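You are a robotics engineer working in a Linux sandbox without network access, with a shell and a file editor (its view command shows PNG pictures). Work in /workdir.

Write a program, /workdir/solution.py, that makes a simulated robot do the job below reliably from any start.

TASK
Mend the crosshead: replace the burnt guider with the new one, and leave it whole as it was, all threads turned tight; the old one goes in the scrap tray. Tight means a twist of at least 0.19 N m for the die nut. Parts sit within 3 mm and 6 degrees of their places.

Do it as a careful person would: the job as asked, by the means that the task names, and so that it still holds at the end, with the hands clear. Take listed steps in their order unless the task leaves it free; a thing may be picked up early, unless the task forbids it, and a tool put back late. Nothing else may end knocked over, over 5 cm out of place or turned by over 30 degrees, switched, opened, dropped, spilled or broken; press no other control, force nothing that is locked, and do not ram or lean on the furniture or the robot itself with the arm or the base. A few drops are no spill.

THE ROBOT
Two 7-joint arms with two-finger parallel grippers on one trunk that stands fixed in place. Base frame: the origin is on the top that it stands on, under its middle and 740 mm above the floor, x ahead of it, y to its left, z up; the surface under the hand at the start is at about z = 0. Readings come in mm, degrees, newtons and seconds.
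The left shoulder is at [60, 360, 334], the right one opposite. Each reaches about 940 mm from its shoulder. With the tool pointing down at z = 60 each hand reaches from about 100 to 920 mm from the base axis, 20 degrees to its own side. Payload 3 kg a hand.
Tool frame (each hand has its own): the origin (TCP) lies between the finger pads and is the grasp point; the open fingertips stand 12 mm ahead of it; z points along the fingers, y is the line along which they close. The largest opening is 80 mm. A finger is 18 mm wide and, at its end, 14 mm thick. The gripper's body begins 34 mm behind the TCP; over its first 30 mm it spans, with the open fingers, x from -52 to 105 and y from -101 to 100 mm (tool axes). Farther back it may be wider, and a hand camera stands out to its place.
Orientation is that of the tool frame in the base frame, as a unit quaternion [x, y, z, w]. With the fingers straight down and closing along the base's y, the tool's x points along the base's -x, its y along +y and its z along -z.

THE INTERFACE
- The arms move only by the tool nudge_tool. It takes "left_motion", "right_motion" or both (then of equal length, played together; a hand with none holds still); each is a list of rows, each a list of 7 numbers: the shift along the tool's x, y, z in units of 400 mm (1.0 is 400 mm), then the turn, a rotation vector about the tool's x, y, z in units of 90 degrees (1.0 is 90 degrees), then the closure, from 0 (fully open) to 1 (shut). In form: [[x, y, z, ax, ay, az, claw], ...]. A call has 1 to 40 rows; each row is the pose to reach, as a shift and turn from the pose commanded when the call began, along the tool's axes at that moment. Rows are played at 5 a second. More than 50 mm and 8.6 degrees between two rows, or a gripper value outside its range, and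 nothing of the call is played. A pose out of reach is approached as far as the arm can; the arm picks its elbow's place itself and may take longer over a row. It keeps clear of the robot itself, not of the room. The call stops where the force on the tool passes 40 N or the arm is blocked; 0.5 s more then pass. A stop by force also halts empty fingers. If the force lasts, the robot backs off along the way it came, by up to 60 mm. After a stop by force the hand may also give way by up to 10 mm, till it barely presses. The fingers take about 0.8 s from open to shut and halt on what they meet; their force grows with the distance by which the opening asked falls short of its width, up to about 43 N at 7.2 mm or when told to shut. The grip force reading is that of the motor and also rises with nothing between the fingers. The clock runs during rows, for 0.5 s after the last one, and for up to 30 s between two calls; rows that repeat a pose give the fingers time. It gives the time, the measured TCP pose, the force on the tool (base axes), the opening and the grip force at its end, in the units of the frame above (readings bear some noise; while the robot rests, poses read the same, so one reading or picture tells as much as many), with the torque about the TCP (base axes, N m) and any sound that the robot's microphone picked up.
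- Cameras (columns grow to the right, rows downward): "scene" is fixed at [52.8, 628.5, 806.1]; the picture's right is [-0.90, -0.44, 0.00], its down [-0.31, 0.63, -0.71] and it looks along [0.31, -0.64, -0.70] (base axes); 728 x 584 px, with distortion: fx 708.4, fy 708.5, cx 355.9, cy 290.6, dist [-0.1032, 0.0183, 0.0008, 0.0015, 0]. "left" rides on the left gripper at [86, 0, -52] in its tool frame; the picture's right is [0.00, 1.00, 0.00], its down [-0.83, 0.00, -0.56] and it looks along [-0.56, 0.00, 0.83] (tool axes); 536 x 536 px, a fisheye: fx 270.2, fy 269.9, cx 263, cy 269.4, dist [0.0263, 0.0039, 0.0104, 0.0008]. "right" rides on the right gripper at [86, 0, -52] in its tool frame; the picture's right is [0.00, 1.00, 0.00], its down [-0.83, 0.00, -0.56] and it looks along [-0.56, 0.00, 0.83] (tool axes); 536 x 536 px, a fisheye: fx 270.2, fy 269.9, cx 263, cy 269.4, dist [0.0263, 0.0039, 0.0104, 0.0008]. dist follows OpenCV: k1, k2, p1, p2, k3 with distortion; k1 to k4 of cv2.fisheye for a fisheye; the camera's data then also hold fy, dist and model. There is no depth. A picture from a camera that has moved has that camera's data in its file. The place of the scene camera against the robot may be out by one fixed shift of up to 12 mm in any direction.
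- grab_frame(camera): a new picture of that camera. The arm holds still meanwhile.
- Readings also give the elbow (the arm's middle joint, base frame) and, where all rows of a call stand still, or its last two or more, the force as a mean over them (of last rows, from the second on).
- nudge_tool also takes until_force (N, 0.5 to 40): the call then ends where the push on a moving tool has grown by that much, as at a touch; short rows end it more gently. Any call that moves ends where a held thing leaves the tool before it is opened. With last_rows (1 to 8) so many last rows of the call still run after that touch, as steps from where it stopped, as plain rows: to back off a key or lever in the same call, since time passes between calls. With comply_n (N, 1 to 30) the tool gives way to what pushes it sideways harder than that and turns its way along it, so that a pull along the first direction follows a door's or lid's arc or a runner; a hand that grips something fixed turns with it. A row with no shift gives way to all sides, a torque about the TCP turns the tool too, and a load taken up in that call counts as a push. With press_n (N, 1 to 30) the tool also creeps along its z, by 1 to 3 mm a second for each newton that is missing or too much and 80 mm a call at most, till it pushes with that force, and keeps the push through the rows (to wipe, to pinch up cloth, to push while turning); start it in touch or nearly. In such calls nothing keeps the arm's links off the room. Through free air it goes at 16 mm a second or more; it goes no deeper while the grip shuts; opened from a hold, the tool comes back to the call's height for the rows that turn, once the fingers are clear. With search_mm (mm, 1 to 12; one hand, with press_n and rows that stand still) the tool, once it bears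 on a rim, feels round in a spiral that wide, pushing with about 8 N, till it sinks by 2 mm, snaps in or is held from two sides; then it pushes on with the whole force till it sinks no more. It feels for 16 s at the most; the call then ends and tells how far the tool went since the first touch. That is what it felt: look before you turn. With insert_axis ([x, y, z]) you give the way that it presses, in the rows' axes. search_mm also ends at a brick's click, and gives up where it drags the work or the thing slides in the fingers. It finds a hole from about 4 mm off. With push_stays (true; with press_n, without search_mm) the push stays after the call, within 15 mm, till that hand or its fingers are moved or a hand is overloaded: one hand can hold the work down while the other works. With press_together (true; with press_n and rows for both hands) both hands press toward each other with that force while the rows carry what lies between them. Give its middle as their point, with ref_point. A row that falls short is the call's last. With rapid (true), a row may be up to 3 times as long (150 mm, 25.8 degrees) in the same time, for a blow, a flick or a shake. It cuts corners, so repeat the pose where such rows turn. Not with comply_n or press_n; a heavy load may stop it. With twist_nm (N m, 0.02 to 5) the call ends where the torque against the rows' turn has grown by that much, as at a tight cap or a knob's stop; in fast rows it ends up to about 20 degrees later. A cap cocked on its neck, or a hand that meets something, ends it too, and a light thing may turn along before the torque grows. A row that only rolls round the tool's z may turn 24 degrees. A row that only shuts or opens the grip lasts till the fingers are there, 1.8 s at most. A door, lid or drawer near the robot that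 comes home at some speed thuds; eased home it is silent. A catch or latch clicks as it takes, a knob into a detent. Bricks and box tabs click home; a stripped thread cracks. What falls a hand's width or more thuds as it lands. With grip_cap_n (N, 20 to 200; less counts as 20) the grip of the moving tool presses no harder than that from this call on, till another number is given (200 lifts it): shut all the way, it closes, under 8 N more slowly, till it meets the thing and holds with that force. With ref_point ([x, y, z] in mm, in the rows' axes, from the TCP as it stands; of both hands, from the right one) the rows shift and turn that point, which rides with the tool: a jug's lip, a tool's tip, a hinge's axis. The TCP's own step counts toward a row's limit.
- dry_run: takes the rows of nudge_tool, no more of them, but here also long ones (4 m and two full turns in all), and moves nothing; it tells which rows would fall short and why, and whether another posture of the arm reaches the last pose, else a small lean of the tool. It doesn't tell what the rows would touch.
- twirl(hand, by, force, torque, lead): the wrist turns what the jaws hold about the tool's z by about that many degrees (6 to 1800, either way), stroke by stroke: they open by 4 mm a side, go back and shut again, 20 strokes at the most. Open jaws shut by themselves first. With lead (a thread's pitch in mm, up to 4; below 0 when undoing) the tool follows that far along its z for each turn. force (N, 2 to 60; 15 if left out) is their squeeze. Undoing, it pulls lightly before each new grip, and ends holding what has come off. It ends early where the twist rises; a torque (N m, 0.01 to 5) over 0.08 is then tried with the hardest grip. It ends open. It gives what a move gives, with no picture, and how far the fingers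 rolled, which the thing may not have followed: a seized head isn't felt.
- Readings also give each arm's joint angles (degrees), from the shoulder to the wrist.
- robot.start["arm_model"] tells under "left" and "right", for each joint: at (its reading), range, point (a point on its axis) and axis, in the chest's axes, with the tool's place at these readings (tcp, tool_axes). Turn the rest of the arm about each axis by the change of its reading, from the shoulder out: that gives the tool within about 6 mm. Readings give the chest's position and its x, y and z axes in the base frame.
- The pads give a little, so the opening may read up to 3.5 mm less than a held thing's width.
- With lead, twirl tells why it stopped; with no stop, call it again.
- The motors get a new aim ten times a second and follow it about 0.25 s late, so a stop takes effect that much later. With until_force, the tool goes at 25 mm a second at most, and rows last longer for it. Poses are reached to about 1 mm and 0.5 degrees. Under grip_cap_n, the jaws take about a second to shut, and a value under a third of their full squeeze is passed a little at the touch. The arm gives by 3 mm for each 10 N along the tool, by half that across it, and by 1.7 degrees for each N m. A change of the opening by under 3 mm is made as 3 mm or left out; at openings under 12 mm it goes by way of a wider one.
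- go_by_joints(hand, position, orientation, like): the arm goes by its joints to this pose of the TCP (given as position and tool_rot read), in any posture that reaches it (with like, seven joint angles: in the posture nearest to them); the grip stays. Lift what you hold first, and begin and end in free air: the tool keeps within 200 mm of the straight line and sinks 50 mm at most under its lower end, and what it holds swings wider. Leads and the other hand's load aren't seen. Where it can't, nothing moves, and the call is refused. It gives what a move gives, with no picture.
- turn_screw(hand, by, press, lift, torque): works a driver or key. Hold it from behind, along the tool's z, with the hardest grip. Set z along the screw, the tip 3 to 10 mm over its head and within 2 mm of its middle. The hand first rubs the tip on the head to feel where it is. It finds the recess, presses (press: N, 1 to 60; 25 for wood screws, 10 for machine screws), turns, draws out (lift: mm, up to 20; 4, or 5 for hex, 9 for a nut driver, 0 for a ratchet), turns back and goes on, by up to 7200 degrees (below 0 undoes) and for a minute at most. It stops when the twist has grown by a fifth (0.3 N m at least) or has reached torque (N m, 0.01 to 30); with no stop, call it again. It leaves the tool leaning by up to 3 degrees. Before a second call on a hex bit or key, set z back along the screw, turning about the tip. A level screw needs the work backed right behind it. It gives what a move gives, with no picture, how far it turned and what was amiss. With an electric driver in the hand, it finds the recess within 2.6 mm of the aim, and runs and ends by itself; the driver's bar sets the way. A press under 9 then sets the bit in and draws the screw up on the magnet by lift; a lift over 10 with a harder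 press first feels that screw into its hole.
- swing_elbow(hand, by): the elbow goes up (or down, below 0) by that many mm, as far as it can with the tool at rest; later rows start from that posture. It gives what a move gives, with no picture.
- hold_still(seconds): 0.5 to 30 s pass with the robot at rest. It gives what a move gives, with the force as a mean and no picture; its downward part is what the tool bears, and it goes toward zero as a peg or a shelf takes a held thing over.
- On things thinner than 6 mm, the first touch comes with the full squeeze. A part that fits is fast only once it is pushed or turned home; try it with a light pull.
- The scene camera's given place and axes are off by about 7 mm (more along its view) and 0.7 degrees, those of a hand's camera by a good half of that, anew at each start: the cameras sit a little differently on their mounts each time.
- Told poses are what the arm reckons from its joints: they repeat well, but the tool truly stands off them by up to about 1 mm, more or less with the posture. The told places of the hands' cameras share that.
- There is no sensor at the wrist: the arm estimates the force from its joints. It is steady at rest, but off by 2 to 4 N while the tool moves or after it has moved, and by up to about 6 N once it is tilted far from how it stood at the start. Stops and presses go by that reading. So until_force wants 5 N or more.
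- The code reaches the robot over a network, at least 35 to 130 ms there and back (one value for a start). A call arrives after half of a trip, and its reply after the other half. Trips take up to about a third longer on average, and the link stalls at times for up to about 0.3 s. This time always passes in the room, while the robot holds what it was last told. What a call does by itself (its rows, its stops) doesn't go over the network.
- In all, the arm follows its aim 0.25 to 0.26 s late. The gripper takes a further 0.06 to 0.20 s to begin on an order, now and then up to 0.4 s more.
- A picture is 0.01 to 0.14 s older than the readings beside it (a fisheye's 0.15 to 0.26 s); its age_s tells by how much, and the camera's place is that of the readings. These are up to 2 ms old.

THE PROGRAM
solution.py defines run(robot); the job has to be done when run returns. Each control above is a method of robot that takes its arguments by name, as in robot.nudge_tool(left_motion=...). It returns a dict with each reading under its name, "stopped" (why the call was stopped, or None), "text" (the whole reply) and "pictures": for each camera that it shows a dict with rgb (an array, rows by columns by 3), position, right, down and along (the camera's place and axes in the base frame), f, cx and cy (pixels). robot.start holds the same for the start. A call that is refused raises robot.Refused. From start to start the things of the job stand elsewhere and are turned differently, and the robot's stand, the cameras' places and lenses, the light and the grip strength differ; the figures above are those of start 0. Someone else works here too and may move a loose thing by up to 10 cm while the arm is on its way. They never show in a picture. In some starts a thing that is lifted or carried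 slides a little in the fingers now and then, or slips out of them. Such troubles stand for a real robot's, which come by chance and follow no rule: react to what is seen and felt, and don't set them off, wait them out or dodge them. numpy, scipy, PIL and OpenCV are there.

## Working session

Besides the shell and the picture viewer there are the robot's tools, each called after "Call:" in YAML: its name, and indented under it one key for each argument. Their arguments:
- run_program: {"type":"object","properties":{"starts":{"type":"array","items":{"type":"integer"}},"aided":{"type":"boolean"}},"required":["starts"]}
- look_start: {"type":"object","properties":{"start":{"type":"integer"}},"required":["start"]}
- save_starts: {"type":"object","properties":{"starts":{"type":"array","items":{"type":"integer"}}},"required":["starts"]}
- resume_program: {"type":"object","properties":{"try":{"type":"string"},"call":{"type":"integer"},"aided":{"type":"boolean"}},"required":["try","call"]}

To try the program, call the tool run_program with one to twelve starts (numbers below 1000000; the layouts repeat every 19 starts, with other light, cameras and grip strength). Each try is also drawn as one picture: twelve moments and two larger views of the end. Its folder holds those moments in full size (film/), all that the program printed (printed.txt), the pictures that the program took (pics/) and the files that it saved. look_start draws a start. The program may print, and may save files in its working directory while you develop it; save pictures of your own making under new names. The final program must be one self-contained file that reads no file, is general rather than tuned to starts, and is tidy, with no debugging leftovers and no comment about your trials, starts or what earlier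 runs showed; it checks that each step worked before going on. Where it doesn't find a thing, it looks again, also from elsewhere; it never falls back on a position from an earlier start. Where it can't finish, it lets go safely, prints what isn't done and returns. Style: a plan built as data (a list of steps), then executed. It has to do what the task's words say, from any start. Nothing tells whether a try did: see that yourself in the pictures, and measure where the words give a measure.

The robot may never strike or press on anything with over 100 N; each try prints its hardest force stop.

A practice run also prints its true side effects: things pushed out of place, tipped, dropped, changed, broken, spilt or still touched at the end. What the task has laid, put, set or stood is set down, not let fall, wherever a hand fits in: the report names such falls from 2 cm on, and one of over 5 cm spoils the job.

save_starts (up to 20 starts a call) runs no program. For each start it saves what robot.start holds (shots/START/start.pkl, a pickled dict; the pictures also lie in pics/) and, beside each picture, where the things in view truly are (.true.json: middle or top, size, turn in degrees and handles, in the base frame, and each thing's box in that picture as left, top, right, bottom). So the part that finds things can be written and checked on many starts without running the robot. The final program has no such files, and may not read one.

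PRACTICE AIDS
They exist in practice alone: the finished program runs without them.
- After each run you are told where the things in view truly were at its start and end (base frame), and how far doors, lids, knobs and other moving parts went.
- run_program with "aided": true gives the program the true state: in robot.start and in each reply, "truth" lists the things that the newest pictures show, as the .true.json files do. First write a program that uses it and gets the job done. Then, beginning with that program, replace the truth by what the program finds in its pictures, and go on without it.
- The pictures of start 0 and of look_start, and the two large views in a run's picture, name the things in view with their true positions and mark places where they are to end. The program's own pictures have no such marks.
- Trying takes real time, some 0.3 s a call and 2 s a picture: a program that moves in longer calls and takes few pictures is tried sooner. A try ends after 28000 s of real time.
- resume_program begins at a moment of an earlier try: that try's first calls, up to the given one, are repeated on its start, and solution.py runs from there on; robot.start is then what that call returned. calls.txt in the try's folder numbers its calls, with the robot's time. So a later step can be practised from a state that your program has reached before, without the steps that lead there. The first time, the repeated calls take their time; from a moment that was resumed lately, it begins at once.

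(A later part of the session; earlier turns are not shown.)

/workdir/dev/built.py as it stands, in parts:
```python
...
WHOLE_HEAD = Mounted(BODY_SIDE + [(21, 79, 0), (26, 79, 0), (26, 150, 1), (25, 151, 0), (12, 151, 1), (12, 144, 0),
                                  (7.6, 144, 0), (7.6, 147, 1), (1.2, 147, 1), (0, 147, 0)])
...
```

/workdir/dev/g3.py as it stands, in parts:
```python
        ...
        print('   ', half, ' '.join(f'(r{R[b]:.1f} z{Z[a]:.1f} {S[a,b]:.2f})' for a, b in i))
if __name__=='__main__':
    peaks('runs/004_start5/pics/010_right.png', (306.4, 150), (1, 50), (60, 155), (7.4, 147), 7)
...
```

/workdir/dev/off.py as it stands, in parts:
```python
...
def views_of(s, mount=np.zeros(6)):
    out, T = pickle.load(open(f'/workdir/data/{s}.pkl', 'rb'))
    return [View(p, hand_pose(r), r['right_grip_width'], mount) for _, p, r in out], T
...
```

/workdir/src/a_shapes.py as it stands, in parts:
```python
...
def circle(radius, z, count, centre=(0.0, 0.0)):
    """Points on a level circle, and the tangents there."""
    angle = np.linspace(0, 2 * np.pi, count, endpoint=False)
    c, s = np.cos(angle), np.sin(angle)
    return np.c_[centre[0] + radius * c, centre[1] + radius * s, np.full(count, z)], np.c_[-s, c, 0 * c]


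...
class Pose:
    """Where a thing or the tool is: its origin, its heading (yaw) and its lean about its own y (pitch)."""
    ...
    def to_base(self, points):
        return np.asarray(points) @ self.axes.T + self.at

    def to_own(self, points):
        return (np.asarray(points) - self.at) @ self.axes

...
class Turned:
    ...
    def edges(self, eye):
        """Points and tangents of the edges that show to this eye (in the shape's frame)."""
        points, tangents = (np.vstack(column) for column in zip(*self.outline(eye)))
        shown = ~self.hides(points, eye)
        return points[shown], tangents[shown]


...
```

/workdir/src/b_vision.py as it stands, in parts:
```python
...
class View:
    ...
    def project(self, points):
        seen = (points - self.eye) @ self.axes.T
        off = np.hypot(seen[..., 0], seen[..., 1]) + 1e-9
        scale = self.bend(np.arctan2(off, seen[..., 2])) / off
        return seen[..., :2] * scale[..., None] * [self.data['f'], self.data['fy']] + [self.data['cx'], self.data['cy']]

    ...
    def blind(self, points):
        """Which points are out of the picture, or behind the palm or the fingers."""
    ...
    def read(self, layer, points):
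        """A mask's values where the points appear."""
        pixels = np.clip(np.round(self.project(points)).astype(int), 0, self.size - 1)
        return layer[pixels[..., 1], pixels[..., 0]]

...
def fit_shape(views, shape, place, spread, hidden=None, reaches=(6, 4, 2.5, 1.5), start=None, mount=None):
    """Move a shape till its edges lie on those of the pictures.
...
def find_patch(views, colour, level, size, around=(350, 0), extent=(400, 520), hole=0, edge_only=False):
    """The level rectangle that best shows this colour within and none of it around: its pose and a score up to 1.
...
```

```bash
cd /workdir && cat src/b_vision.py && cat dev/off.py dev/t1.py
```

```text
# -------------------------------------------------------------------------------------------- pictures

class View:
    """A picture of a hand camera, with the hand's pose, its opening and the correction of the camera's mount.

    A hand's pose has x pointing away from the camera and z up along the gripper, against the fingers.
    """

    def __init__(self, picture, hand, opening, mount):
        self.data, self.hand, self.opening = picture, hand, opening
        self.image = cv2.GaussianBlur(picture['rgb'].astype(np.float32), (0, 0), 0.7)
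        self.size = np.array(self.image.shape[1::-1])
        self.remount(mount)
        self.colours = self.sort_colours()

    def remount(self, mount):
        """Shift (mount[:3]) and turn (mount[3:]) the camera from its told place, along its own axes."""
        told = np.array([self.data['right'], self.data['down'], self.data['along']], float)
        self.eye = np.array(self.data['position'], float) + mount[:3] @ told
        self.axes = Rotation.from_rotvec(mount[3:], degrees=True).as_matrix() @ told

    def bend(self, angle):
        return angle * np.polyval([*self.data['dist'][3::-1], 1], angle ** 2)

    def project(self, points):
        seen = (points - self.eye) @ self.axes.T
        off = np.hypot(seen[..., 0], seen[..., 1]) + 1e-9
        scale = self.bend(np.arctan2(off, seen[..., 2])) / off
        return seen[..., :2] * scale[..., None] * [self.data['f'], self.data['fy']] + [self.data['cx'], self.data['cy']]

    def on_level(self, pixels, z):
        """Where the pixels' rays meet the level z; very far off for rays that do not point down."""
        flat = (np.asarray(pixels, float) - [self.data['cx'], self.data['cy']]) / [self.data['f'], self.data['fy']]
        bent = np.linalg.norm(flat, axis=-1, keepdims=True) + 1e-9
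        table = np.linspace(0, 1.5, 300)
        angle = np.interp(bent, self.bend(table), table)
        rays = np.concatenate([flat / bent * np.sin(angle), np.cos(angle)], -1) @ self.axes
        return self.eye + rays * (self.eye[2] - z) / np.maximum(-rays[..., 2:], 1e-3)

    def blind(self, points):
        """Which points are out of the picture, or behind the palm or the fingers."""
        pixels = self.project(points)
        out = (pixels < 4).any(-1) | (pixels > self.size - 5).any(-1)
        out |= np.linalg.norm(pixels - self.size / 2, axis=-1) > 0.56 * self.size[0]
        eye, own = self.hand.to_own(self.eye), self.hand.to_own(points)
        for x in (-30, -11, 0, 11):
            beyond = own[..., 0] > x
            share = (x - eye[0]) / np.where(beyond, own[..., 0] - eye[0], 1)
            side, height = (eye[i] + share * (own[..., i] - eye[i]) for i in (1, 2))
            out |= beyond & (height > 35)
            if x > -30:
                inner = self.opening / 2 - 1.5
                out |= beyond & (height > -14) & (abs(side) > inner) & (abs(side) < inner + 23 + 0.35 * height)
        return out

    def sort_colours(self):
        """Masks of the colours that matter, all judged against the green mat of this picture."""
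        logs = np.log(self.image + 8)
        red, green, blue = logs.transpose(2, 0, 1)
        greenish = (green > red + 0.2) & (green > blue + 0.03) & (green < blue + 0.55) & (green > 3.3)
        greenish[int(0.8 * self.size[1]):] = False
        logs = logs - np.median(logs[greenish] if greenish.sum() > 500 else logs.reshape(-1, 3), axis=0)
        light, redder, bluer = logs.mean(2), logs[..., 0] - logs[..., 1], logs[..., 2] - logs[..., 1]
        foreign = np.hypot(np.hypot(redder / 0.24, bluer / 0.2), np.maximum(abs(light + 0.1) - 0.5, 0) / 0.25)
        return {'mat': foreign < 1,
                'blue': (bluer > 0.35) & (bluer - redder > 0.45),
                'red': (redder > 1.05) & (bluer > -0.1),
                'white': (light > 0.55) & (redder > 0.25) & (redder < 0.95) & (bluer > -0.1) & (bluer < 0.5),
                'brass': bluer < -0.28}

    def read(self, layer, points):
        """A mask's values where the points appear."""
        pixels = np.clip(np.round(self.project(points)).astype(int), 0, self.size - 1)
        return layer[pixels[..., 1], pixels[..., 0]]

    def edges_near(self, points, tangents, reach):
        """For each model edge point: the normal in the picture, the edge found along it, and its contrast."""
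        pixels = self.project(points)
        along = self.project(points + 0.1 * tangents) - pixels
        along /= np.linalg.norm(along, axis=1)[:, None] + 1e-12
        normals = along[:, ::-1] * [-1, 1]
        offsets = np.arange(-reach - 1, reach + 1.01, 0.25)
        profile = 0
        for aside in (-1.2, 0, 1.2):
            at = (pixels + aside * along)[:, None] + offsets[:, None] * normals[:, None]
            profile = profile + cv2.remap(self.image, at.astype(np.float32), None, cv2.INTER_CUBIC) / 3
        slope = np.linalg.norm(profile[:, 6:] - profile[:, :-6], axis=2)
        contrast = slope[:, 1:-1] / (profile[:, 4:-4].mean(2) + 20)
        offsets = offsets[4:-4]
        peak = (slope[:, 1:-1] >= slope[:, :-2]) & (slope[:, 1:-1] >= slope[:, 2:])
        best = np.argmax(peak * np.sqrt(contrast) * np.exp(-0.5 * (offsets / reach) ** 2), axis=1)
        rows = np.arange(len(best))
        return normals, pixels + offsets[best, None] * normals, (contrast * peak)[rows, best]


@dataclass
class Fit:
    """The outcome of fitting a shape: the numbers found, the pose that they give, and how well it matches."""
    values: np.ndarray
    pose: Pose
    match: float


def fit_shape(views, shape, place, spread, hidden=None, reaches=(6, 4, 2.5, 1.5), start=None, mount=None):
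    """Move a shape till its edges lie on those of the pictures.

    place(values) gives the shape's pose, spread tells how far from zero each value is expected, and
    hidden(view, points) which points other things cover. With a mount, the last six values correct it.
    """
    spread = np.array(spread, float)
    values = np.zeros(len(spread)) if start is None else np.array(start, float)

    def pose_for(values):
        for view in views if mount is not None else ():
            view.remount(mount + values[-6:])
        return place(values)

    def misses(values):
        pose = pose_for(values)
        return np.concatenate([((view.project(pose.to_base(points)) - pixels) * normals).sum(1)
                               for view, points, normals, pixels, _ in found])

    for reach in reaches:
        pose, found = pose_for(values), []
        for view in views:
            points, tangents = shape.edges(pose.to_own(view.eye))
            placed = pose.to_base(points)
            shown = ~view.blind(placed) & ~(hidden(view, placed) if hidden else False)
            if shown.any():
                found.append((view, points[shown], *view.edges_near(placed[shown], tangents[shown] @ pose.axes.T, reach)))
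        if sum(len(entry[1]) for entry in found) < 12:
            return Fit(values, pose, 0.0)
        trust = np.minimum(np.concatenate([entry[4] for entry in found]) / 0.25, 1)
        miss = misses(values)
        slopes = np.stack([(misses(values + 0.01 * unit) - miss) / 0.01 for unit in np.eye(len(values))], 1)
        step = np.zeros(len(values))
        for _ in range(6):
            weight = trust ** 2 / (1 + ((miss + slopes @ step) / (0.3 * reach)) ** 2)
            weighted = slopes.T * weight
            step = -np.linalg.solve(weighted @ slopes + np.diag(spread ** -2), weighted @ miss + values / spread ** 2)
        values = values + step
    match = np.mean(trust * np.exp(-0.5 * (misses(values) / 0.8) ** 2))
    return Fit(values, pose_for(values), float(match))


def find_patch(views, colour, level, size, around=(350, 0), extent=(400, 520), hole=0, edge_only=False):
    """The level rectangle that best shows this colour within and none of it around: its pose and a score up to 1.

    With edge_only it is the strip along the near side (-x) of something larger, with mat before and beside it.
    """
    cell = 3.0
    xs, ys = (centre + np.arange(-half, half + cell, cell) for centre, half in zip(around, extent))
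    points = grid(xs, ys, [level]).reshape(len(xs), len(ys), 3)
    inside, outside, count = (np.zeros(points.shape[:2], np.float32) for _ in range(3))
    for view in views:
        seen = ~view.blind(points)
        count += seen
        inside += seen * view.read(view.colours[colour], points)
        outside += seen * (view.read(view.colours['mat'], points) if edge_only else
                           ~view.read(view.colours[colour], points))
    inside, outside = inside / np.maximum(count, 1), outside / np.maximum(count, 1)
    radius = int((np.hypot(*size) / 2 + 30) / cell)
    near = grid(*[np.arange(-radius, radius + 1) * cell] * 2, [0]).reshape(2 * radius + 1, -1, 3)
    best = (-1, None)
    for yaw in np.arange(-90, 90, 2 if edge_only else 4):
        own = near @ turn('z', yaw)
        beyond = np.maximum(abs(own[..., 0]) - size[0] / 2, abs(own[..., 1]) - size[1] / 2)
        within = (beyond < 0) & (np.hypot(own[..., 0], own[..., 1]) >= hole)
        rim = (beyond > 0) & (beyond < 15)
        if edge_only:
            rim = (beyond > 0) & (beyond < 25) & (own[..., 0] < size[0] / 2)
        score = 1
        for layer, zone in ((inside, within), (outside, rim)):
            score = score * cv2.filter2D(layer, -1, zone.astype(np.float32) / zone.sum(), borderType=cv2.BORDER_CONSTANT)
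        if score.max() > best[0]:
            i, j = np.unravel_index(score.argmax(), score.shape)
            best = (float(score.max()), Pose(np.array([xs[i], ys[j], 0.0]), float(yaw)))
    return best[1], best[0]
import sys, pickle, time, glob, os
src = ''.join(open(f).read() for f in sorted(glob.glob('/workdir/src/*.py')))
open('/workdir/dev/built.py', 'w').write(src)
sys.path.insert(0, '/workdir/dev')
from built import *
np.set_printoptions(suppress=True, linewidth=200, precision=2)
def hand_pose(rep, h='right'):
    M = Rotation.from_quat(rep[h + '_tool_rot']).as_matrix() @ np.diag([-1., 1, -1])
    return Pose(np.array(rep[h + '_position']), np.degrees(np.arctan2(-M[0, 1], M[1, 1])), np.degrees(np.arctan2(-M[2, 0], M[2, 2])))
def views_of(s, mount=np.zeros(6)):
    out, T = pickle.load(open(f'/workdir/data/{s}.pkl', 'rb'))
    return [View(p, hand_pose(r), r['right_grip_width'], mount) for _, p, r in out], T
def paint(v):
    m = v.data['rgb'].copy() // 2
    for k, c in (('mat', (0, 70, 0)), ('blue', (0, 0, 255)), ('red', (255, 0, 0)), ('white', (255, 255, 255)), ('brass', (255, 255, 0))): m[v.colours[k]] = c
    px = grid(np.arange(536), np.arange(536))[:, ::-1].reshape(536, 536, 2)
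    b = v.blind(v.on_level(px, 0)); m[b] = m[b] // 2 + np.uint8([80, 0, 80])
    return m[:, :, ::-1]
from off import *
ims = []
for s in range(19, 38):
    vs, T = views_of(s); t0 = time.time()
    plate, ps = find_patch(vs[:2], 'blue', 11, (120, 150), hole=48)
    tray, ts = find_patch(vs[:2], 'red', 18, TRAY_SIZE)
    blk, bs = find_patch(vs[:2], 'white', 12, BLOCK_SIZE)
    lf, ls = find_patch(vs[:2], 'white', 0, (12, 420), edge_only=True)
    L = T['leaflet']; Lp = Pose(np.array(L['centre']), L['yaw'] + 90)
    print(s, 'plate', (plate.at - T['die nut']['centre'])[:2], plate.yaw, round(ps, 2), '| tray', (tray.at - T['scrap tray']['centre'])[:2], (tray.yaw - T['scrap tray']['yaw'] + 90) % 180 - 90, round(ts, 2), '| blk', blk.at[:2], blk.yaw, round(bs, 2), '| leaf', Lp.to_own(lf.at)[:2].round(0), lf.yaw - Lp.yaw, round(ls, 2), round(time.time() - t0, 1))
    if s in (20, 22, 30, 34): ims.append(np.vstack([paint(vs[0])[:480], paint(vs[5])[:480]]))
cv2.imwrite('/workdir/pics/m.png', cv2.resize(np.hstack(ims), None, fx=.75, fy=.75, interpolation=cv2.INTER_AREA))
```

```bash
cd /workdir && cat dev/xlib.py && cat dev/mont.py && cat solution.py | tail -50
```

```text
import numpy as np, cv2, pickle
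np.set_printoptions(suppress=True)
from scipy.spatial.transform import Rotation as Rot

def down(yaw=0.0, pitch=0.0):
    return Rot.from_euler('z', yaw, degrees=True) * Rot.from_quat([0, 1, 0, 0]) * Rot.from_euler('y', pitch, degrees=True)

class Arm:
    def __init__(s, robot, hand):
        s.r, s.h = robot, hand
        s.last = robot.start
        s.claw = 0.0 if robot.start[hand + '_finger_force'] < 3 and robot.start[hand+'_grip_width']>78 else (1.0 if robot.start[hand + '_finger_force'] > 3 else 1-robot.start[hand+'_grip_width']/80)
        s.n = 0
    @property
    def p(s): return np.array(s.last[s.h + '_position'])
    @property
    def R(s): return Rot.from_quat(s.last[s.h + '_tool_rot'])
    def show(s, tag):
        l, h = s.last, s.h
        e = (s.R * Rot.from_quat([0,1,0,0]).inv()).as_euler('xyz', degrees=True).round(1)
        print(tag, 't', l['t'], 'p', l[h + '_position'], 'e', e, 'F', l[h + '_contact_force'], 'M', l[h + '_moment'], 'w', l[h + '_grip_width'], l[h + '_finger_force'], 'q7', l[h+'_joint angles'][6], (l['stopped'] or '')[:75])
        extra = [x for x in l['text'].split('\n') if not x.startswith(('t:', 'left_', 'right_', 'chest')) and 'joints allow' not in x and not x.startswith('stop')]
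        if extra: print('     ', extra)
    def go(s, p=None, R=None, w=None, step=35, astep=7, hold=0, tag='go', **kw):
        p = s.p if p is None else np.array(p, float)
        R = s.R if R is None else R
        if w is not None: s.claw = 1 - w / 80
        d = s.R.inv().apply(p - s.p); rv = (s.R.inv() * R).as_rotvec(degrees=True)
        n = max(1, int(np.ceil(max(np.linalg.norm(d) / step, np.linalg.norm(rv) / astep))))
        if n > 40 - hold:
            k = (40 - hold) / n * 0.95
            s.go(s.p + k * (p - s.p), s.R * Rot.from_rotvec(rv * k, degrees=True), step=step, astep=astep, tag=tag, **kw)
            return s.go(p, R, step=step, astep=astep, hold=hold, tag=tag, **kw)
        rows = [[*(d * (i + 1) / n / 400), *(rv * (i + 1) / n / 90), s.claw] for i in range(n)]
        rows += [rows[-1]] * hold
        s.last = s.r.nudge_tool(**{s.h + '_motion': [[float(x) for x in r] for r in rows]}, **kw)
        s.show(tag)
        return s.last
    def grip(s, w, **kw):
        s.claw = 1 - w / 80
        s.last = s.r.nudge_tool(**{s.h + '_motion': [[0, 0, 0, 0, 0, 0, s.claw]] * 4}, **kw)
        s.show('grip')
    def roll(s, by, w=None, dz=0, astep=22, pre=0, **kw):
        if w is not None: s.claw = 1 - w / 80
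        n = int(np.ceil(abs(by) / astep))
        rows = [[0, 0, 0, 0, 0, 0, s.claw]] * pre + [[0, 0, -dz * (i + 1) / n / 400, 0, 0, -by * (i + 1) / n / 90, s.claw] for i in range(n)]
        s.last = s.r.nudge_tool(**{s.h + '_motion': rows}, **kw)
        s.show('roll')
    def call(s, name, **kw):
        s.last = getattr(s.r, name)(**kw)
        s.show(name)
        return s.last
    def pic(s, cam=None):
        r = s.r.grab_frame(camera=cam or s.h)
        return r
def truth(rep, show=True):
    d = {t['name']: t for t in rep.get('truth', [])}
    out = []
    if show:
        for n, t in d.items():
            if n not in ('leaflet', 'scrap', 'scrap tray'): out.append(f"{n[-7:]} {[int(v) for v in t['centre']]} y{t['yaw']:.0f} t{t['tilt']}")
        print('   T', '; '.join(out))
    return d
import sys, cv2, numpy as np, glob
# usage: mont.py out cols scale [crop x0,y0,x1,y1] files...
out, cols, sc = sys.argv[1], int(sys.argv[2]), float(sys.argv[3])
fs = sys.argv[4:]; crop=None
if ',' in fs[0]: crop=[int(v) for v in fs[0].split(',')]; fs=fs[1:]
ims=[]
for f in fs:
    m=cv2.imread(f)
    if crop: m=m[crop[1]:crop[3],crop[0]:crop[2]]
    m=cv2.resize(m,None,fx=sc,fy=sc,interpolation=cv2.INTER_CUBIC if sc>1 else cv2.INTER_AREA)
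    cv2.putText(m,f.split('/')[-1][:-4],(3,14),0,0.5,(0,255,255),1); ims.append(m)
H=max(m.shape[0] for m in ims); W=max(m.shape[1] for m in ims)
ims=[cv2.copyMakeBorder(m,0,H-m.shape[0],0,W-m.shape[1],0) for m in ims]
while len(ims)%cols: ims.append(ims[0]*0)
cv2.imwrite('/workdir/pics/'+out+'.png',np.vstack([np.hstack(ims[i:i+cols]) for i in range(0,len(ims),cols)]))
            s.go(s.p + k * (p - s.p), s.R * Rot.from_rotvec(rv * k, degrees=True), step=step, astep=astep, tag=tag, **kw)
            return s.go(p, R, step=step, astep=astep, hold=hold, tag=tag, **kw)
        rows = [[*(d * (i + 1) / n / 400), *(rv * (i + 1) / n / 90), s.claw] for i in range(n)]
        rows += [rows[-1]] * hold
        s.last = s.r.nudge_tool(**{s.h + '_motion': [[float(x) for x in r] for r in rows]}, **kw)
        s.show(tag)
        return s.last
    def grip(s, w, **kw):
        s.claw = 1 - w / 80
        s.last = s.r.nudge_tool(**{s.h + '_motion': [[0, 0, 0, 0, 0, 0, s.claw]] * 4}, **kw)
        s.show('grip')
    def roll(s, by, w=None, dz=0, astep=22, pre=0, **kw):
        if w is not None: s.claw = 1 - w / 80
        n = int(np.ceil(abs(by) / astep))
        rows = [[0, 0, 0, 0, 0, 0, s.claw]] * pre + [[0, 0, -dz * (i + 1) / n / 400, 0, 0, -by * (i + 1) / n / 90, s.claw] for i in range(n)]
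        s.last = s.r.nudge_tool(**{s.h + '_motion': rows}, **kw)
        s.show('roll')
    def call(s, name, **kw):
        s.last = getattr(s.r, name)(**kw)
        s.show(name)
        return s.last
    def pic(s, cam=None):
        r = s.r.grab_frame(camera=cam or s.h)
        return r
def truth(rep, show=True):
    d = {t['name']: t for t in rep.get('truth', [])}
    out = []
    if show:
        for n, t in d.items():
            if n not in ('leaflet', 'scrap', 'scrap tray'): out.append(f"{n[-7:]} {[int(v) for v in t['centre']]} y{t['yaw']:.0f} t{t['tilt']}")
        print('   T', '; '.join(out))
    return d
def run(robot):
    a = Arm(robot, 'right'); b = Arm(robot, 'left')
    a.show = b.show = lambda tag: None
    T = truth(robot.start, False)
    out = []
    def pic(tag):
        r = a.pic(); T.update(truth(r, False)); out.append((tag, r['pictures']['right'], {k: v for k, v in a.last.items() if k not in ('pictures',)}))
    b.go([300, 560, 400], step=45)
    a.go([340, -120, 330], down(0, 15), step=45, hold=1); pic('A')
    a.go([340, 170, 330], down(0, 15), step=45, hold=1); pic('B')
    c = np.array(T['die nut']['centre'])[:2]
    a.go([*c, 205], down(0), hold=2); pic('C')
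    a.roll(110); a.go(hold=0); pic('C')
    a.roll(110); a.go(hold=0); pic('C')
    a.roll(-130)
    g = np.array(T['new guider']['centre'])
    a.go([g[0], g[1], 200], step=45); a.go([g[0], g[1], 135], hold=2); pic('G')
    pickle.dump((out, T), open('data.pkl', 'wb'))
```

View /workdir/start0/pics/000_scene.png

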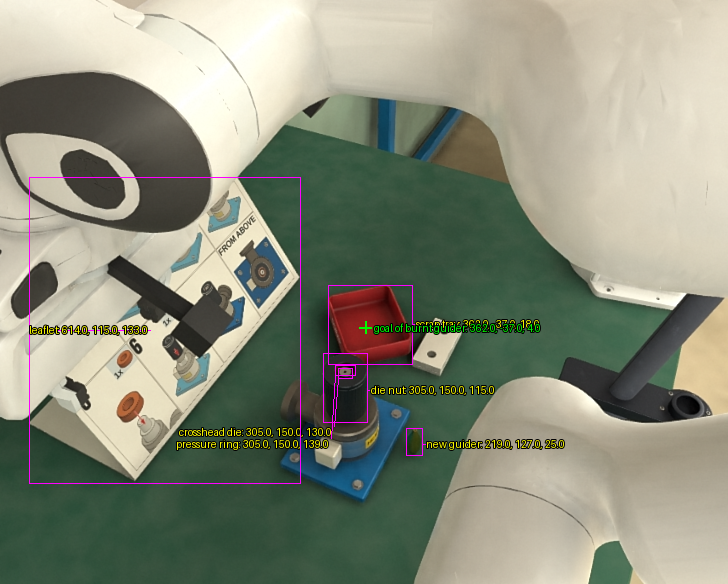

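```bash
cd /workdir && cat > dev/t2.py <<'EOF'
from off import *
import json
vs, T = views_of(24)
for k, t in T.items(): print(k, {a: b for a, b in t.items() if a not in ('box','name')})
cv2.imwrite('/workdir/pics/m.png', np.vstack([np.hstack([v.data['rgb'][:, :, ::-1] for v in vs[i:i+3]]) for i in (0, 3)]))
print({k: v for k, v in vs[0].data.items() if k != 'rgb'})
EOF
cd dev && python t2.py
```

```text
new guider {'centre': [301.0, 36.0, 25.0], 'size': [18.0, 18.0, 50.0], 'yaw': -127.0, 'tilt': 0, 'foot_top_z': [0.0, 50.0]}
crosshead die {'centre': [305.0, 150.0, 130.0], 'size': [26.0, 26.0, 34.0], 'yaw': -90.0, 'tilt': 0, 'foot_top_z': [113.0, 147.0]}
pressure ring {'centre': [305.0, 150.0, 139.0], 'size': [38.0, 38.0, 11.0], 'yaw': -90.0, 'tilt': 0, 'foot_top_z': [133.0, 144.0]}
die nut {'centre': [305.0, 150.0, 115.0], 'size': [52.0, 52.0, 72.0], 'yaw': -90.0, 'tilt': 0, 'foot_top_z': [79.0, 151.0]}
scrap {'top': [364.0, -88.0, 4.0], 'size': [114.0, 94.0], 'yaw': -112.0}
leaflet {'centre': [509.0, 241.0, 133.0], 'size': [420.0, 193.0, 265.0], 'yaw': -81.0, 'tilt': 0, 'foot_top_z': [0.0, 265.0]}
scrap tray {'centre': [364.0, -88.0, 18.0], 'size': [120.0, 100.0, 35.0], 'yaw': -112.0, 'tilt': 0, 'foot_top_z': [0.0, 35.0]}
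{'position': array([ 270. , -119.5,  402.2]), 'right': array([0., 1., 0.]), 'down': array([ 0.94, -0.  ,  0.33]), 'along': array([ 0.33,  0.  , -0.94]), 'f': 270.2, 'cx': 263.0, 'cy': 269.4, 'fy': 269.9, 'dist': array([0.03, 0.  , 0.01, 0.  ]), 'model': 'fisheye', 'age_s': 0.229}
```

View /workdir/pics/m.png

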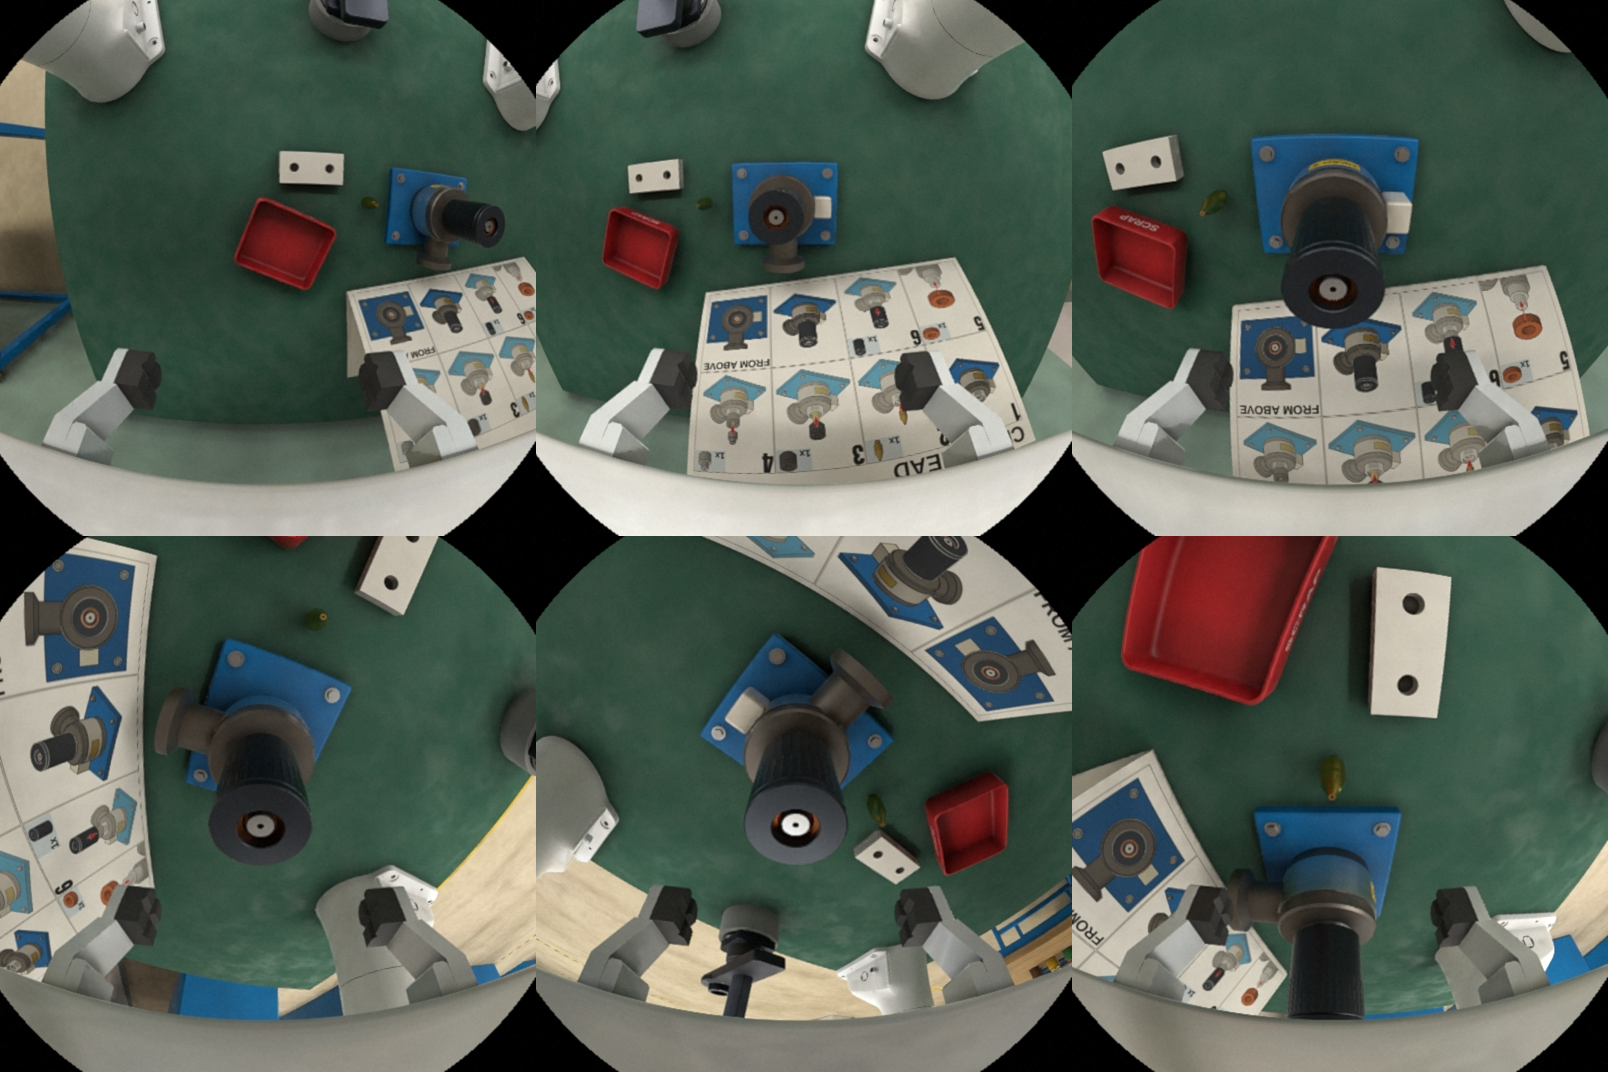

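```bash
cd /workdir && cat > dev/t3.py <<'EOF'
from off import *
def draw(v, shape, pose, im=None, c=(0,255,255), hidden=None):
    im = v.data['rgb'][:, :, ::-1].copy() if im is None else im
    k = im.shape[0] / 536
    P, _ = shape.edges(pose.to_own(v.eye)); P = pose.to_base(P); P = P[~v.blind(P)]
    for u in v.project(P): cv2.circle(im, tuple(np.round(((u + .5) * k - .5) * 4).astype(int)), 3, c, -1, cv2.LINE_AA, 2)
    return im
if __name__ == '__main__':
  mounts = {}
  for s in range(19, 38):
    vs, T = views_of(s); t0 = time.time()
    plate, ps = find_patch(vs[:2], 'blue', 11, (120, 150), hole=48)
    place = lambda v: Pose(plate.at + [v[0], v[1], 0], plate.yaw + v[2])
    spread = [8, 8, 3] + [3] * 3 + [0.5] * 3
    t0 = time.time()
    f = fit_shape(vs[:2], WHOLE_HEAD, place, spread, reaches=(7, 5, 3, 2), mount=np.zeros(6))
    c = np.array(T['die nut']['centre'])
    g = fit_shape(vs[:5], WHOLE_HEAD, place, spread, reaches=(10, 7, 5, 3, 2, 1.5), mount=np.zeros(6), start=f.values)
    print(s, (f.pose.at - c)[:2], round(f.match, 2), '|', (g.pose.at - c)[:2], round(g.pose.yaw, 1), g.values[3:], round(g.match, 2), round(time.time() - t0, 1))
    mounts[s] = (g.values[3:], g.pose)
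    if s == 24: cv2.imwrite('/workdir/pics/m.png', np.hstack([draw(v, WHOLE_HEAD, g.pose, cv2.resize(v.data['rgb'][:, :, ::-1], None, fx=2, fy=2, interpolation=cv2.INTER_CUBIC))[150:750, 280:780] for v in vs[2:5]]))
  pickle.dump(mounts, open('mounts.pkl', 'wb'))
EOF
cd dev && python t3.py
```

```text
19 [ 2.13 -6.99] 1.0 | [ 1.93 -7.  ] -2.0 [ 0.41 -1.87  3.37  0.3  -0.07 -0.53] 0.99 0.2
20 [ 1.15 -3.83] 0.74 | [ 2.69 -3.6 ] 2.0 [-0.44  0.16  1.35  0.1   0.14 -0.4 ] 0.91 0.2
21 [ 1.84 -6.88] 0.92 | [-0.01 -7.15] 2.0 [ 4.6   0.87 -3.81 -0.22 -0.18 -0.32] 0.98 0.2
22 [-3.33 -5.75] 1.0 | [-1.35 -5.46] 2.0 [ 0.32 -0.95  4.08  0.28 -0.03 -0.39] 0.87 0.2
23 [-3.99  2.  ] 0.92 | [-2.63  2.21] 2.0 [ 0.49 -2.59  6.36  0.64 -0.22 -0.35] 0.72 0.2
24 [-1.21 -1.03] 1.0 | [-0.14 -0.87] 2.0 [ 1.38 -1.23  3.27  0.32 -0.16 -0.02] 1.0 0.2
25 [ 1.91 -4.87] 1.0 | [ 2.23 -4.82] 2.0 [ 0.06 -0.11  0.77  0.04 -0.05  0.16] 1.0 0.2
26 [ 2.02 -6.7 ] 0.94 | [ 0.28 -6.96] 2.0 [ 1.8   0.03 -2.37 -0.16  0.03 -0.29] 0.91 0.2
27 [-0.83  6.01] 0.87 | [-0.54  6.04] -2.0 [ 2.9  -1.08  2.14  0.18 -0.23  0.16] 0.75 0.2
28 [-0.32  0.04] 0.94 | [ 0.12 -5.24] -2.0 [-1.16 -2.79  6.54  0.33 -0.19  0.11] 1.0 0.2
29 [-2.81 -3.82] 1.0 | [-2.02 -3.7 ] 2.0 [-3.63 -0.44  2.99  0.33  0.16 -0.08] 0.85 0.2
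30 [5.98 1.08] 0.63 | [6.25 1.1 ] -2.0 [-1.62 -0.39  1.26  0.08  0.08  0.17] 0.68 0.2
31 [-2.05  0.06] 0.97 | [-1.32 -0.06] 2.0 [ 3.   -3.17  5.56  0.19 -0.1  -0.48] 0.99 0.2
32 [-2.56 -0.04] 1.0 | [-1.96  0.  ] -2.0 [ 0.43  0.82 -0.49  0.01 -0.13  0.38] 1.0 0.2
33 [ 1.19 -7.06] 1.0 | [-0.25 -7.16] -2.0 [ 1.51 -4.67  9.16  0.65 -0.21 -0.47] 0.97 0.2
34 [ 4.39 -0.97] 1.0 | [ 2.78 -1.09] -2.0 [-1.09 -1.26  0.29 -0.08  0.08 -0.05] 1.0 0.2
35 [-4.59  3.06] 1.0 | [-6.94  2.71] 2.0 [ 2.09 -0.82 -1.83 -0.23 -0.1   0.03] 1.0 0.2
36 [1.55 0.05] 0.95 | [-0.03  0.24] 2.0 [-1.13 -1.71  0.9  -0.07  0.08  0.03] 0.98 0.2
37 [-0.57  1.03] 0.84 | [-0.17  1.06] -2.0 [ 1.31  0.76 -0.96 -0.08 -0.08  0.13] 0.94 0.2
```

```bash
cd /workdir && python - <<'EOF'
s = open('src/b_vision.py').read()
s = s.replace("shown = ~view.blind(placed) & ~(hidden(view, placed) if hidden else False)", "shown = ~(view.blind(placed) | (hidden(view, placed) if hidden else False))")
open('src/b_vision.py','w').write(s)
EOF
cd dev && python t3.py
```

```text
19 [ 2.11 -2.13] 0.81 | [ 0.48 -0.8 ] -0.2 [ 0.39 -1.54  4.06 -0.07 -0.45 -0.48] 0.75 0.2
20 [ 1.65 -2.09] 0.77 | [ 0.3  -0.24] -0.1 [ 1.96 -1.67 -0.89  0.17 -0.04 -0.34] 0.74 0.2
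21 [ 2.49 -4.42] 0.78 | [ 3.72 -3.69] -0.3 [ 0.25  3.58 -3.23 -0.12  0.09 -0.42] 0.56 0.2
22 [-2.17 -3.34] 0.78 | [-0.12 -1.11] -0.1 [ 2.26  0.78  5.03  0.12 -0.12 -0.4 ] 0.75 0.2
23 [-3.46  1.91] 0.8 | [-0.53  0.74] -0.0 [-0.57  2.31  7.81 -0.07  0.17 -0.44] 0.73 0.2
24 [ 0.61 -1.69] 0.77 | [-0.03  0.94] -0.2 [ 1.47 -0.41  3.01  0.17  0.01 -0.04] 0.75 0.2
25 [ 2.34 -4.86] 0.78 | [ 0.01 -1.03] -0.0 [ 3.25 -2.   -0.99  0.08  0.07  0.16] 0.76 0.2
26 [ 3.05 -1.94] 0.75 | [ 1.03 -0.65] -0.2 [ 0.96 -0.96 -4.46  0.3  -0.28 -0.53] 0.73 0.2
27 [-0.84  3.68] 0.79 | [-0.41 -1.09] -0.2 [-4.65  0.16  2.13 -0.16  0.22  0.03] 0.75 0.2
28 [0.96 0.42] 0.78 | [ 0.27 -1.09] -0.1 [-0.99 -0.94  2.91  0.17 -0.03  0.21] 0.76 0.2
29 [-1.92 -2.65] 0.8 | [ 1.26 -0.36] -0.1 [ 2.32  2.67  5.58  0.09 -0.1  -0.15] 0.76 0.2
30 [6.12 2.46] 0.73 | [3.95 1.92] -0.2 [-0.51 -1.25  0.54 -0.14 -0.3   0.42] 0.54 0.2
31 [-0.49 -3.75] 0.77 | [-0.75 -0.35] 0.0 [ 3.03 -2.88  5.16  0.28  0.16 -0.4 ] 0.74 0.2
32 [-0.52 -0.23] 0.78 | [-1.28 -0.06] -0.0 [ 0.52 -0.4  -3.96  0.54  0.03  0.47] 0.74 0.2
33 [ 5.13 -5.72] 0.79 | [ 2.91 -4.87] -0.6 [-0.45  2.04 -4.37  0.02 -0.1  -0.06] 0.55 0.2
34 [ 4.52 -1.54] 0.75 | [0.86 0.62] 0.0 [ 1.54 -2.99 -2.19 -0.14 -0.09 -0.07] 0.75 0.2
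35 [-2.17  1.79] 0.73 | [ 0.46 -0.31] -0.1 [-1.8   3.42 -0.22  0.43  0.34  0.07] 0.72 0.2
36 [1.68 3.  ] 0.78 | [0.11 0.21] -0.0 [-2.19 -0.84  1.6  -0.16 -0.25  0.12] 0.73 0.2
37 [ 0.53 -1.77] 0.76 | [ 0.25 -0.7 ] -0.1 [1.54 0.51 1.15 0.22 0.36 0.52] 0.75 0.2
```

```bash
cd /workdir && cat dev/e8.py; echo ------; cat dev/e7.py | head -70; echo -----; tail -c 3000 runs/009_start5/printed.txt
```

```text
def search(a, tag, mm=3, n=10):
    a.last = a.r.nudge_tool(right_motion=[[0, 0, 0, 0, 0, 0, a.claw]] * 2, press_n=n, search_mm=mm)
    a.show(tag); print('    ', a.last['stopped']); tr(a.last)
def tr(r, names=('burnt guider', 'die carrier', 'crosshead die', 'pressure ring', 'die nut')):
    d = truth(r, False)
    print('   T', '; '.join(f"{n[-5:]} {[int(v) for v in d[n]['centre']]} y{d[n]['yaw']:.0f} t{d[n]['tilt']}" for n in names if n in d))

N = ('die nut',)
def run(robot):
    a = Arm(robot, 'right')
    a.go(a.p + [0, 0, -0.5])
    for i in range(6):
        a.roll(-200, dz=-1.1, twist_nm=0.35); tr(a.last, N)
        a.grip(62)
        a.roll(200)
        a.grip(0)
    print('call mark')
    for i in range(3):
        a.roll(-200, dz=-1.1, astep=8, twist_nm=0.3); tr(a.last, N); print(a.last['stopped'])
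        if a.last['stopped']: break
        a.grip(62)
        a.roll(200)
        a.grip(0)
    a.call('hold_still', seconds=0.6)
    for i in range(8):
        a.roll(-2, astep=1); tr(a.last, N)
    a.pic()
------
def search(a, tag, mm=3, n=10):
    a.last = a.r.nudge_tool(right_motion=[[0, 0, 0, 0, 0, 0, a.claw]] * 2, press_n=n, search_mm=mm)
    a.show(tag); print('    ', a.last['stopped']); tr(a.last)
def tr(r, names=('burnt guider', 'die carrier', 'crosshead die', 'pressure ring', 'die nut')):
    d = truth(r, False)
    print('   T', '; '.join(f"{n[-5:]} {[int(v) for v in d[n]['centre']]} y{d[n]['yaw']:.0f} t{d[n]['tilt']}" for n in names if n in d))
def run(robot):
    a = Arm(robot, 'right')
    c = np.array([305.5, 149.7])
    a.roll(-220)
    a.go([340, -230, 220], down(0), step=45)
    a.go([340, -230, 56], down(0))
    a.go([340, -230, 40], down(0), until_force=5)
    a.grip(80)
    a.go([340, -230, 200], down(0))
    a.go([*c, 200], down(0), step=45)
    a.go([*c, 115], down(0), w=60, hold=1); a.pic()
    a.grip(0); tr(a.pic())
    a.go([*c, 135], step=8)
    a.go([*c, 175], hold=1); tr(a.pic())
    a.go([180, -10 + 100, 175], hold=1);  a.go([190, 30, 175], hold=1)
    a.go([190, 30, 40]); a.go([190, 30, 20], until_force=5); tr(a.pic())
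    a.grip(60)
    a.go([190, 30, 90], hold=1); tr(a.pic())
    a.go([190, 30, 175]); a.go([*c, 175])
    a.go([*c, 104], w=40); a.grip(0); a.go([*c, 120], step=8, hold=1); a.pic()
    a.go([c[0] + 2, c[1] + 1, 117], hold=1)
    search(a, 'guider'); a.pic()
    a.grip(40); tr(a.last)
    a.go([*c, 175], hold=1); a.pic(); a.go([190, 30, 175], w=60); a.go([190, 30, 30], hold=1); a.grip(0); a.pic()
    a.go([190, 30, 175]); a.go([*c, 175], hold=1); tr(a.pic())
    a.go([c[0] + 1.5, c[1] - 1.5, 158], hold=1)
    a.go([c[0] + 1.5, c[1] - 1.5, 123], until_force=6); tr(a.pic())
    search(a, 'stack'); a.pic()
    a.grip(60); tr(a.last)
    a.go([*c, 200], hold=1); a.pic()
    a.go([340, -230, 200], step=45, w=80); a.go([340, -230, 110], hold=1); a.pic(); a.go([340, -230, 49], hold=1); a.grip(0); a.pic()
    a.go([340, -230, 215]); a.go([*c, 215], step=45, hold=1); a.roll(200); tr(a.pic())
    a.go([c[0] + 1, c[1] - 0.5, 205], hold=1)
    a.go([c[0] + 1, c[1] - 0.5, 142], until_force=6); tr(a.pic())
    search(a, 'nut', n=8); a.pic()
-----
305.6, 150.1, 130.7] e [  -0.     0.4 -156.2] F [0.6, -0.2, 0.7] M [-0.01, 0.19, 0.14] w 62.0 0.1 q7 -99.5 
grip t 222.7 p [305.7, 149.9, 130.6] e [  -0.     0.4 -156.2] F [0.6, 0.4, 1.0] M [-0.06, 0.03, 0.07] w 51.6 27.1 q7 -99.5 
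roll t 225.3 p [304.8, 149.6, 129.4] e [-0.1 -0.2  3.6] F [-1.4, -3.2, 2.0] M [0.03, 0.15, 0.08] w 51.6 26.9 q7 85.6 
   T e nut [305, 150, 116] y-130 t0
grip t 227.3 p [304.8, 149.6, 129.4] e [-0.1 -0.2  3.4] F [1.8, -0.2, 0.9] M [0.0, 0.22, 0.08] w 61.6 0.0 q7 85.8 
roll t 229.9 p [305.8, 150.5, 130.0] e [   0.     0.7 -155.8] F [-0.1, 1.2, 1.1] M [-0.24, 0.03, 0.18] w 61.6 0.0 q7 -99.7 
grip t 231.7 p [306.2, 150.1, 129.7] e [   0.1    0.7 -156.1] F [0.6, 2.9, 1.2] M [-0.34, -0.02, 0.16] w 52.0 27.1 q7 -99.3 
call mark
roll t 237.3 p [304.5, 149.7, 128.4] e [-0.1 -0.2  3.6] F [-1.0, -2.9, 2.0] M [0.12, 0.16, 0.07] w 52.0 27.2 q7 85.6 
   T e nut [305, 150, 115] y29 t0
None
grip t 239.3 p [304.5, 149.7, 128.4] e [-0.1 -0.2  3.6] F [1.6, 0.0, 1.4] M [0.08, 0.16, 0.12] w 62.0 0.1 q7 85.7 
roll t 241.9 p [305.9, 149.8, 129.0] e [  -0.     0.5 -155.9] F [0.6, 0.9, 1.3] M [-0.1, 0.12, 0.18] w 62.0 0.0 q7 -99.7 
grip t 243.7 p [305.9, 149.9, 128.9] e [  -0.     0.4 -156.2] F [1.5, -0.3, 1.7] M [-0.11, 0.33, 0.11] w 51.6 27.0 q7 -99.4 
roll t 245.6 p [306.2, 149.3, 128.7] e [  0.2   0.4 163.1] F [0.9, -0.1, 0.2] M [-0.35, 0.33, -0.2] w 51.6 26.6 q7 -60.8 stopped in row 6 (right hand): the torque grew by the amount asked; the com
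   T e nut [305, 150, 115] y-9 t0
stopped in row 6 (right hand): the torque grew by the amount asked; the commanded pose is now the measured one
hold_still t 246.7 p [306.2, 149.3, 128.7] e [  0.2   0.4 163.1] F [0.9, 0.6, -0.2] M [-0.24, 0.33, -0.24] w 51.6 27.1 q7 -60.8 
roll t 247.7 p [306.2, 149.3, 128.7] e [  0.2   0.4 162.2] F [1.7, 0.9, 0.4] M [-0.04, 0.39, 0.39] w 51.6 27.6 q7 -60.0 
   T e nut [305, 150, 115] y-10 t0
roll t 248.7 p [306.1, 149.2, 128.5] e [ -0.    0.2 160.8] F [1.5, 1.2, 1.4] M [-0.15, 0.25, 0.78] w 51.8 27.1 q7 -58.7 
   T e nut [305, 150, 115] y-11 t0
roll t 249.7 p [306.0, 149.2, 128.6] e [  0.    0.4 158.9] F [0.2, 0.9, 0.8] M [-0.14, 0.12, 0.76] w 52.0 27.3 q7 -56.9 
   T e nut [305, 150, 115] y-11 t0
roll t 250.8 p [306.1, 149.1, 128.6] e [ -0.    0.2 156.6] F [-0.3, -0.1, 0.5] M [-0.17, 0.01, 0.64] w 52.0 26.9 q7 -54.8 
   T e nut [305, 150, 115] y-11 t0
roll t 251.8 p [306.1, 149.0, 128.5] e [  0.    0.4 154.3] F [1.3, -0.9, 1.0] M [-0.09, 0.2, 0.54] w 52.0 26.7 q7 -52.7 
   T e nut [305, 150, 115] y-11 t0
roll t 252.8 p [305.9, 149.1, 128.5] e [ -0.1   0.2 152.3] F [1.3, 0.6, 0.2] M [-0.09, 0.1, 0.46] w 51.8 27.1 q7 -50.8 
   T e nut [305, 150, 115] y-11 t0
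roll t 253.8 p [306.1, 148.9, 128.5] e [ -0.1   0.2 150.2] F [1.8, -0.5, 0.7] M [-0.02, 0.27, 0.44] w 51.6 27.2 q7 -49.0 
   T e nut [305, 150, 115] y-11 t0
roll t 254.8 p [305.9, 149.0, 128.6] e [ -0.1   0.2 148.8] F [0.0, 2.0, 1.3] M [-0.23, 0.08, 0.75] w 51.6 27.5 q7 -47.6 
   T e nut [305, 150, 115] y-11 t0
```

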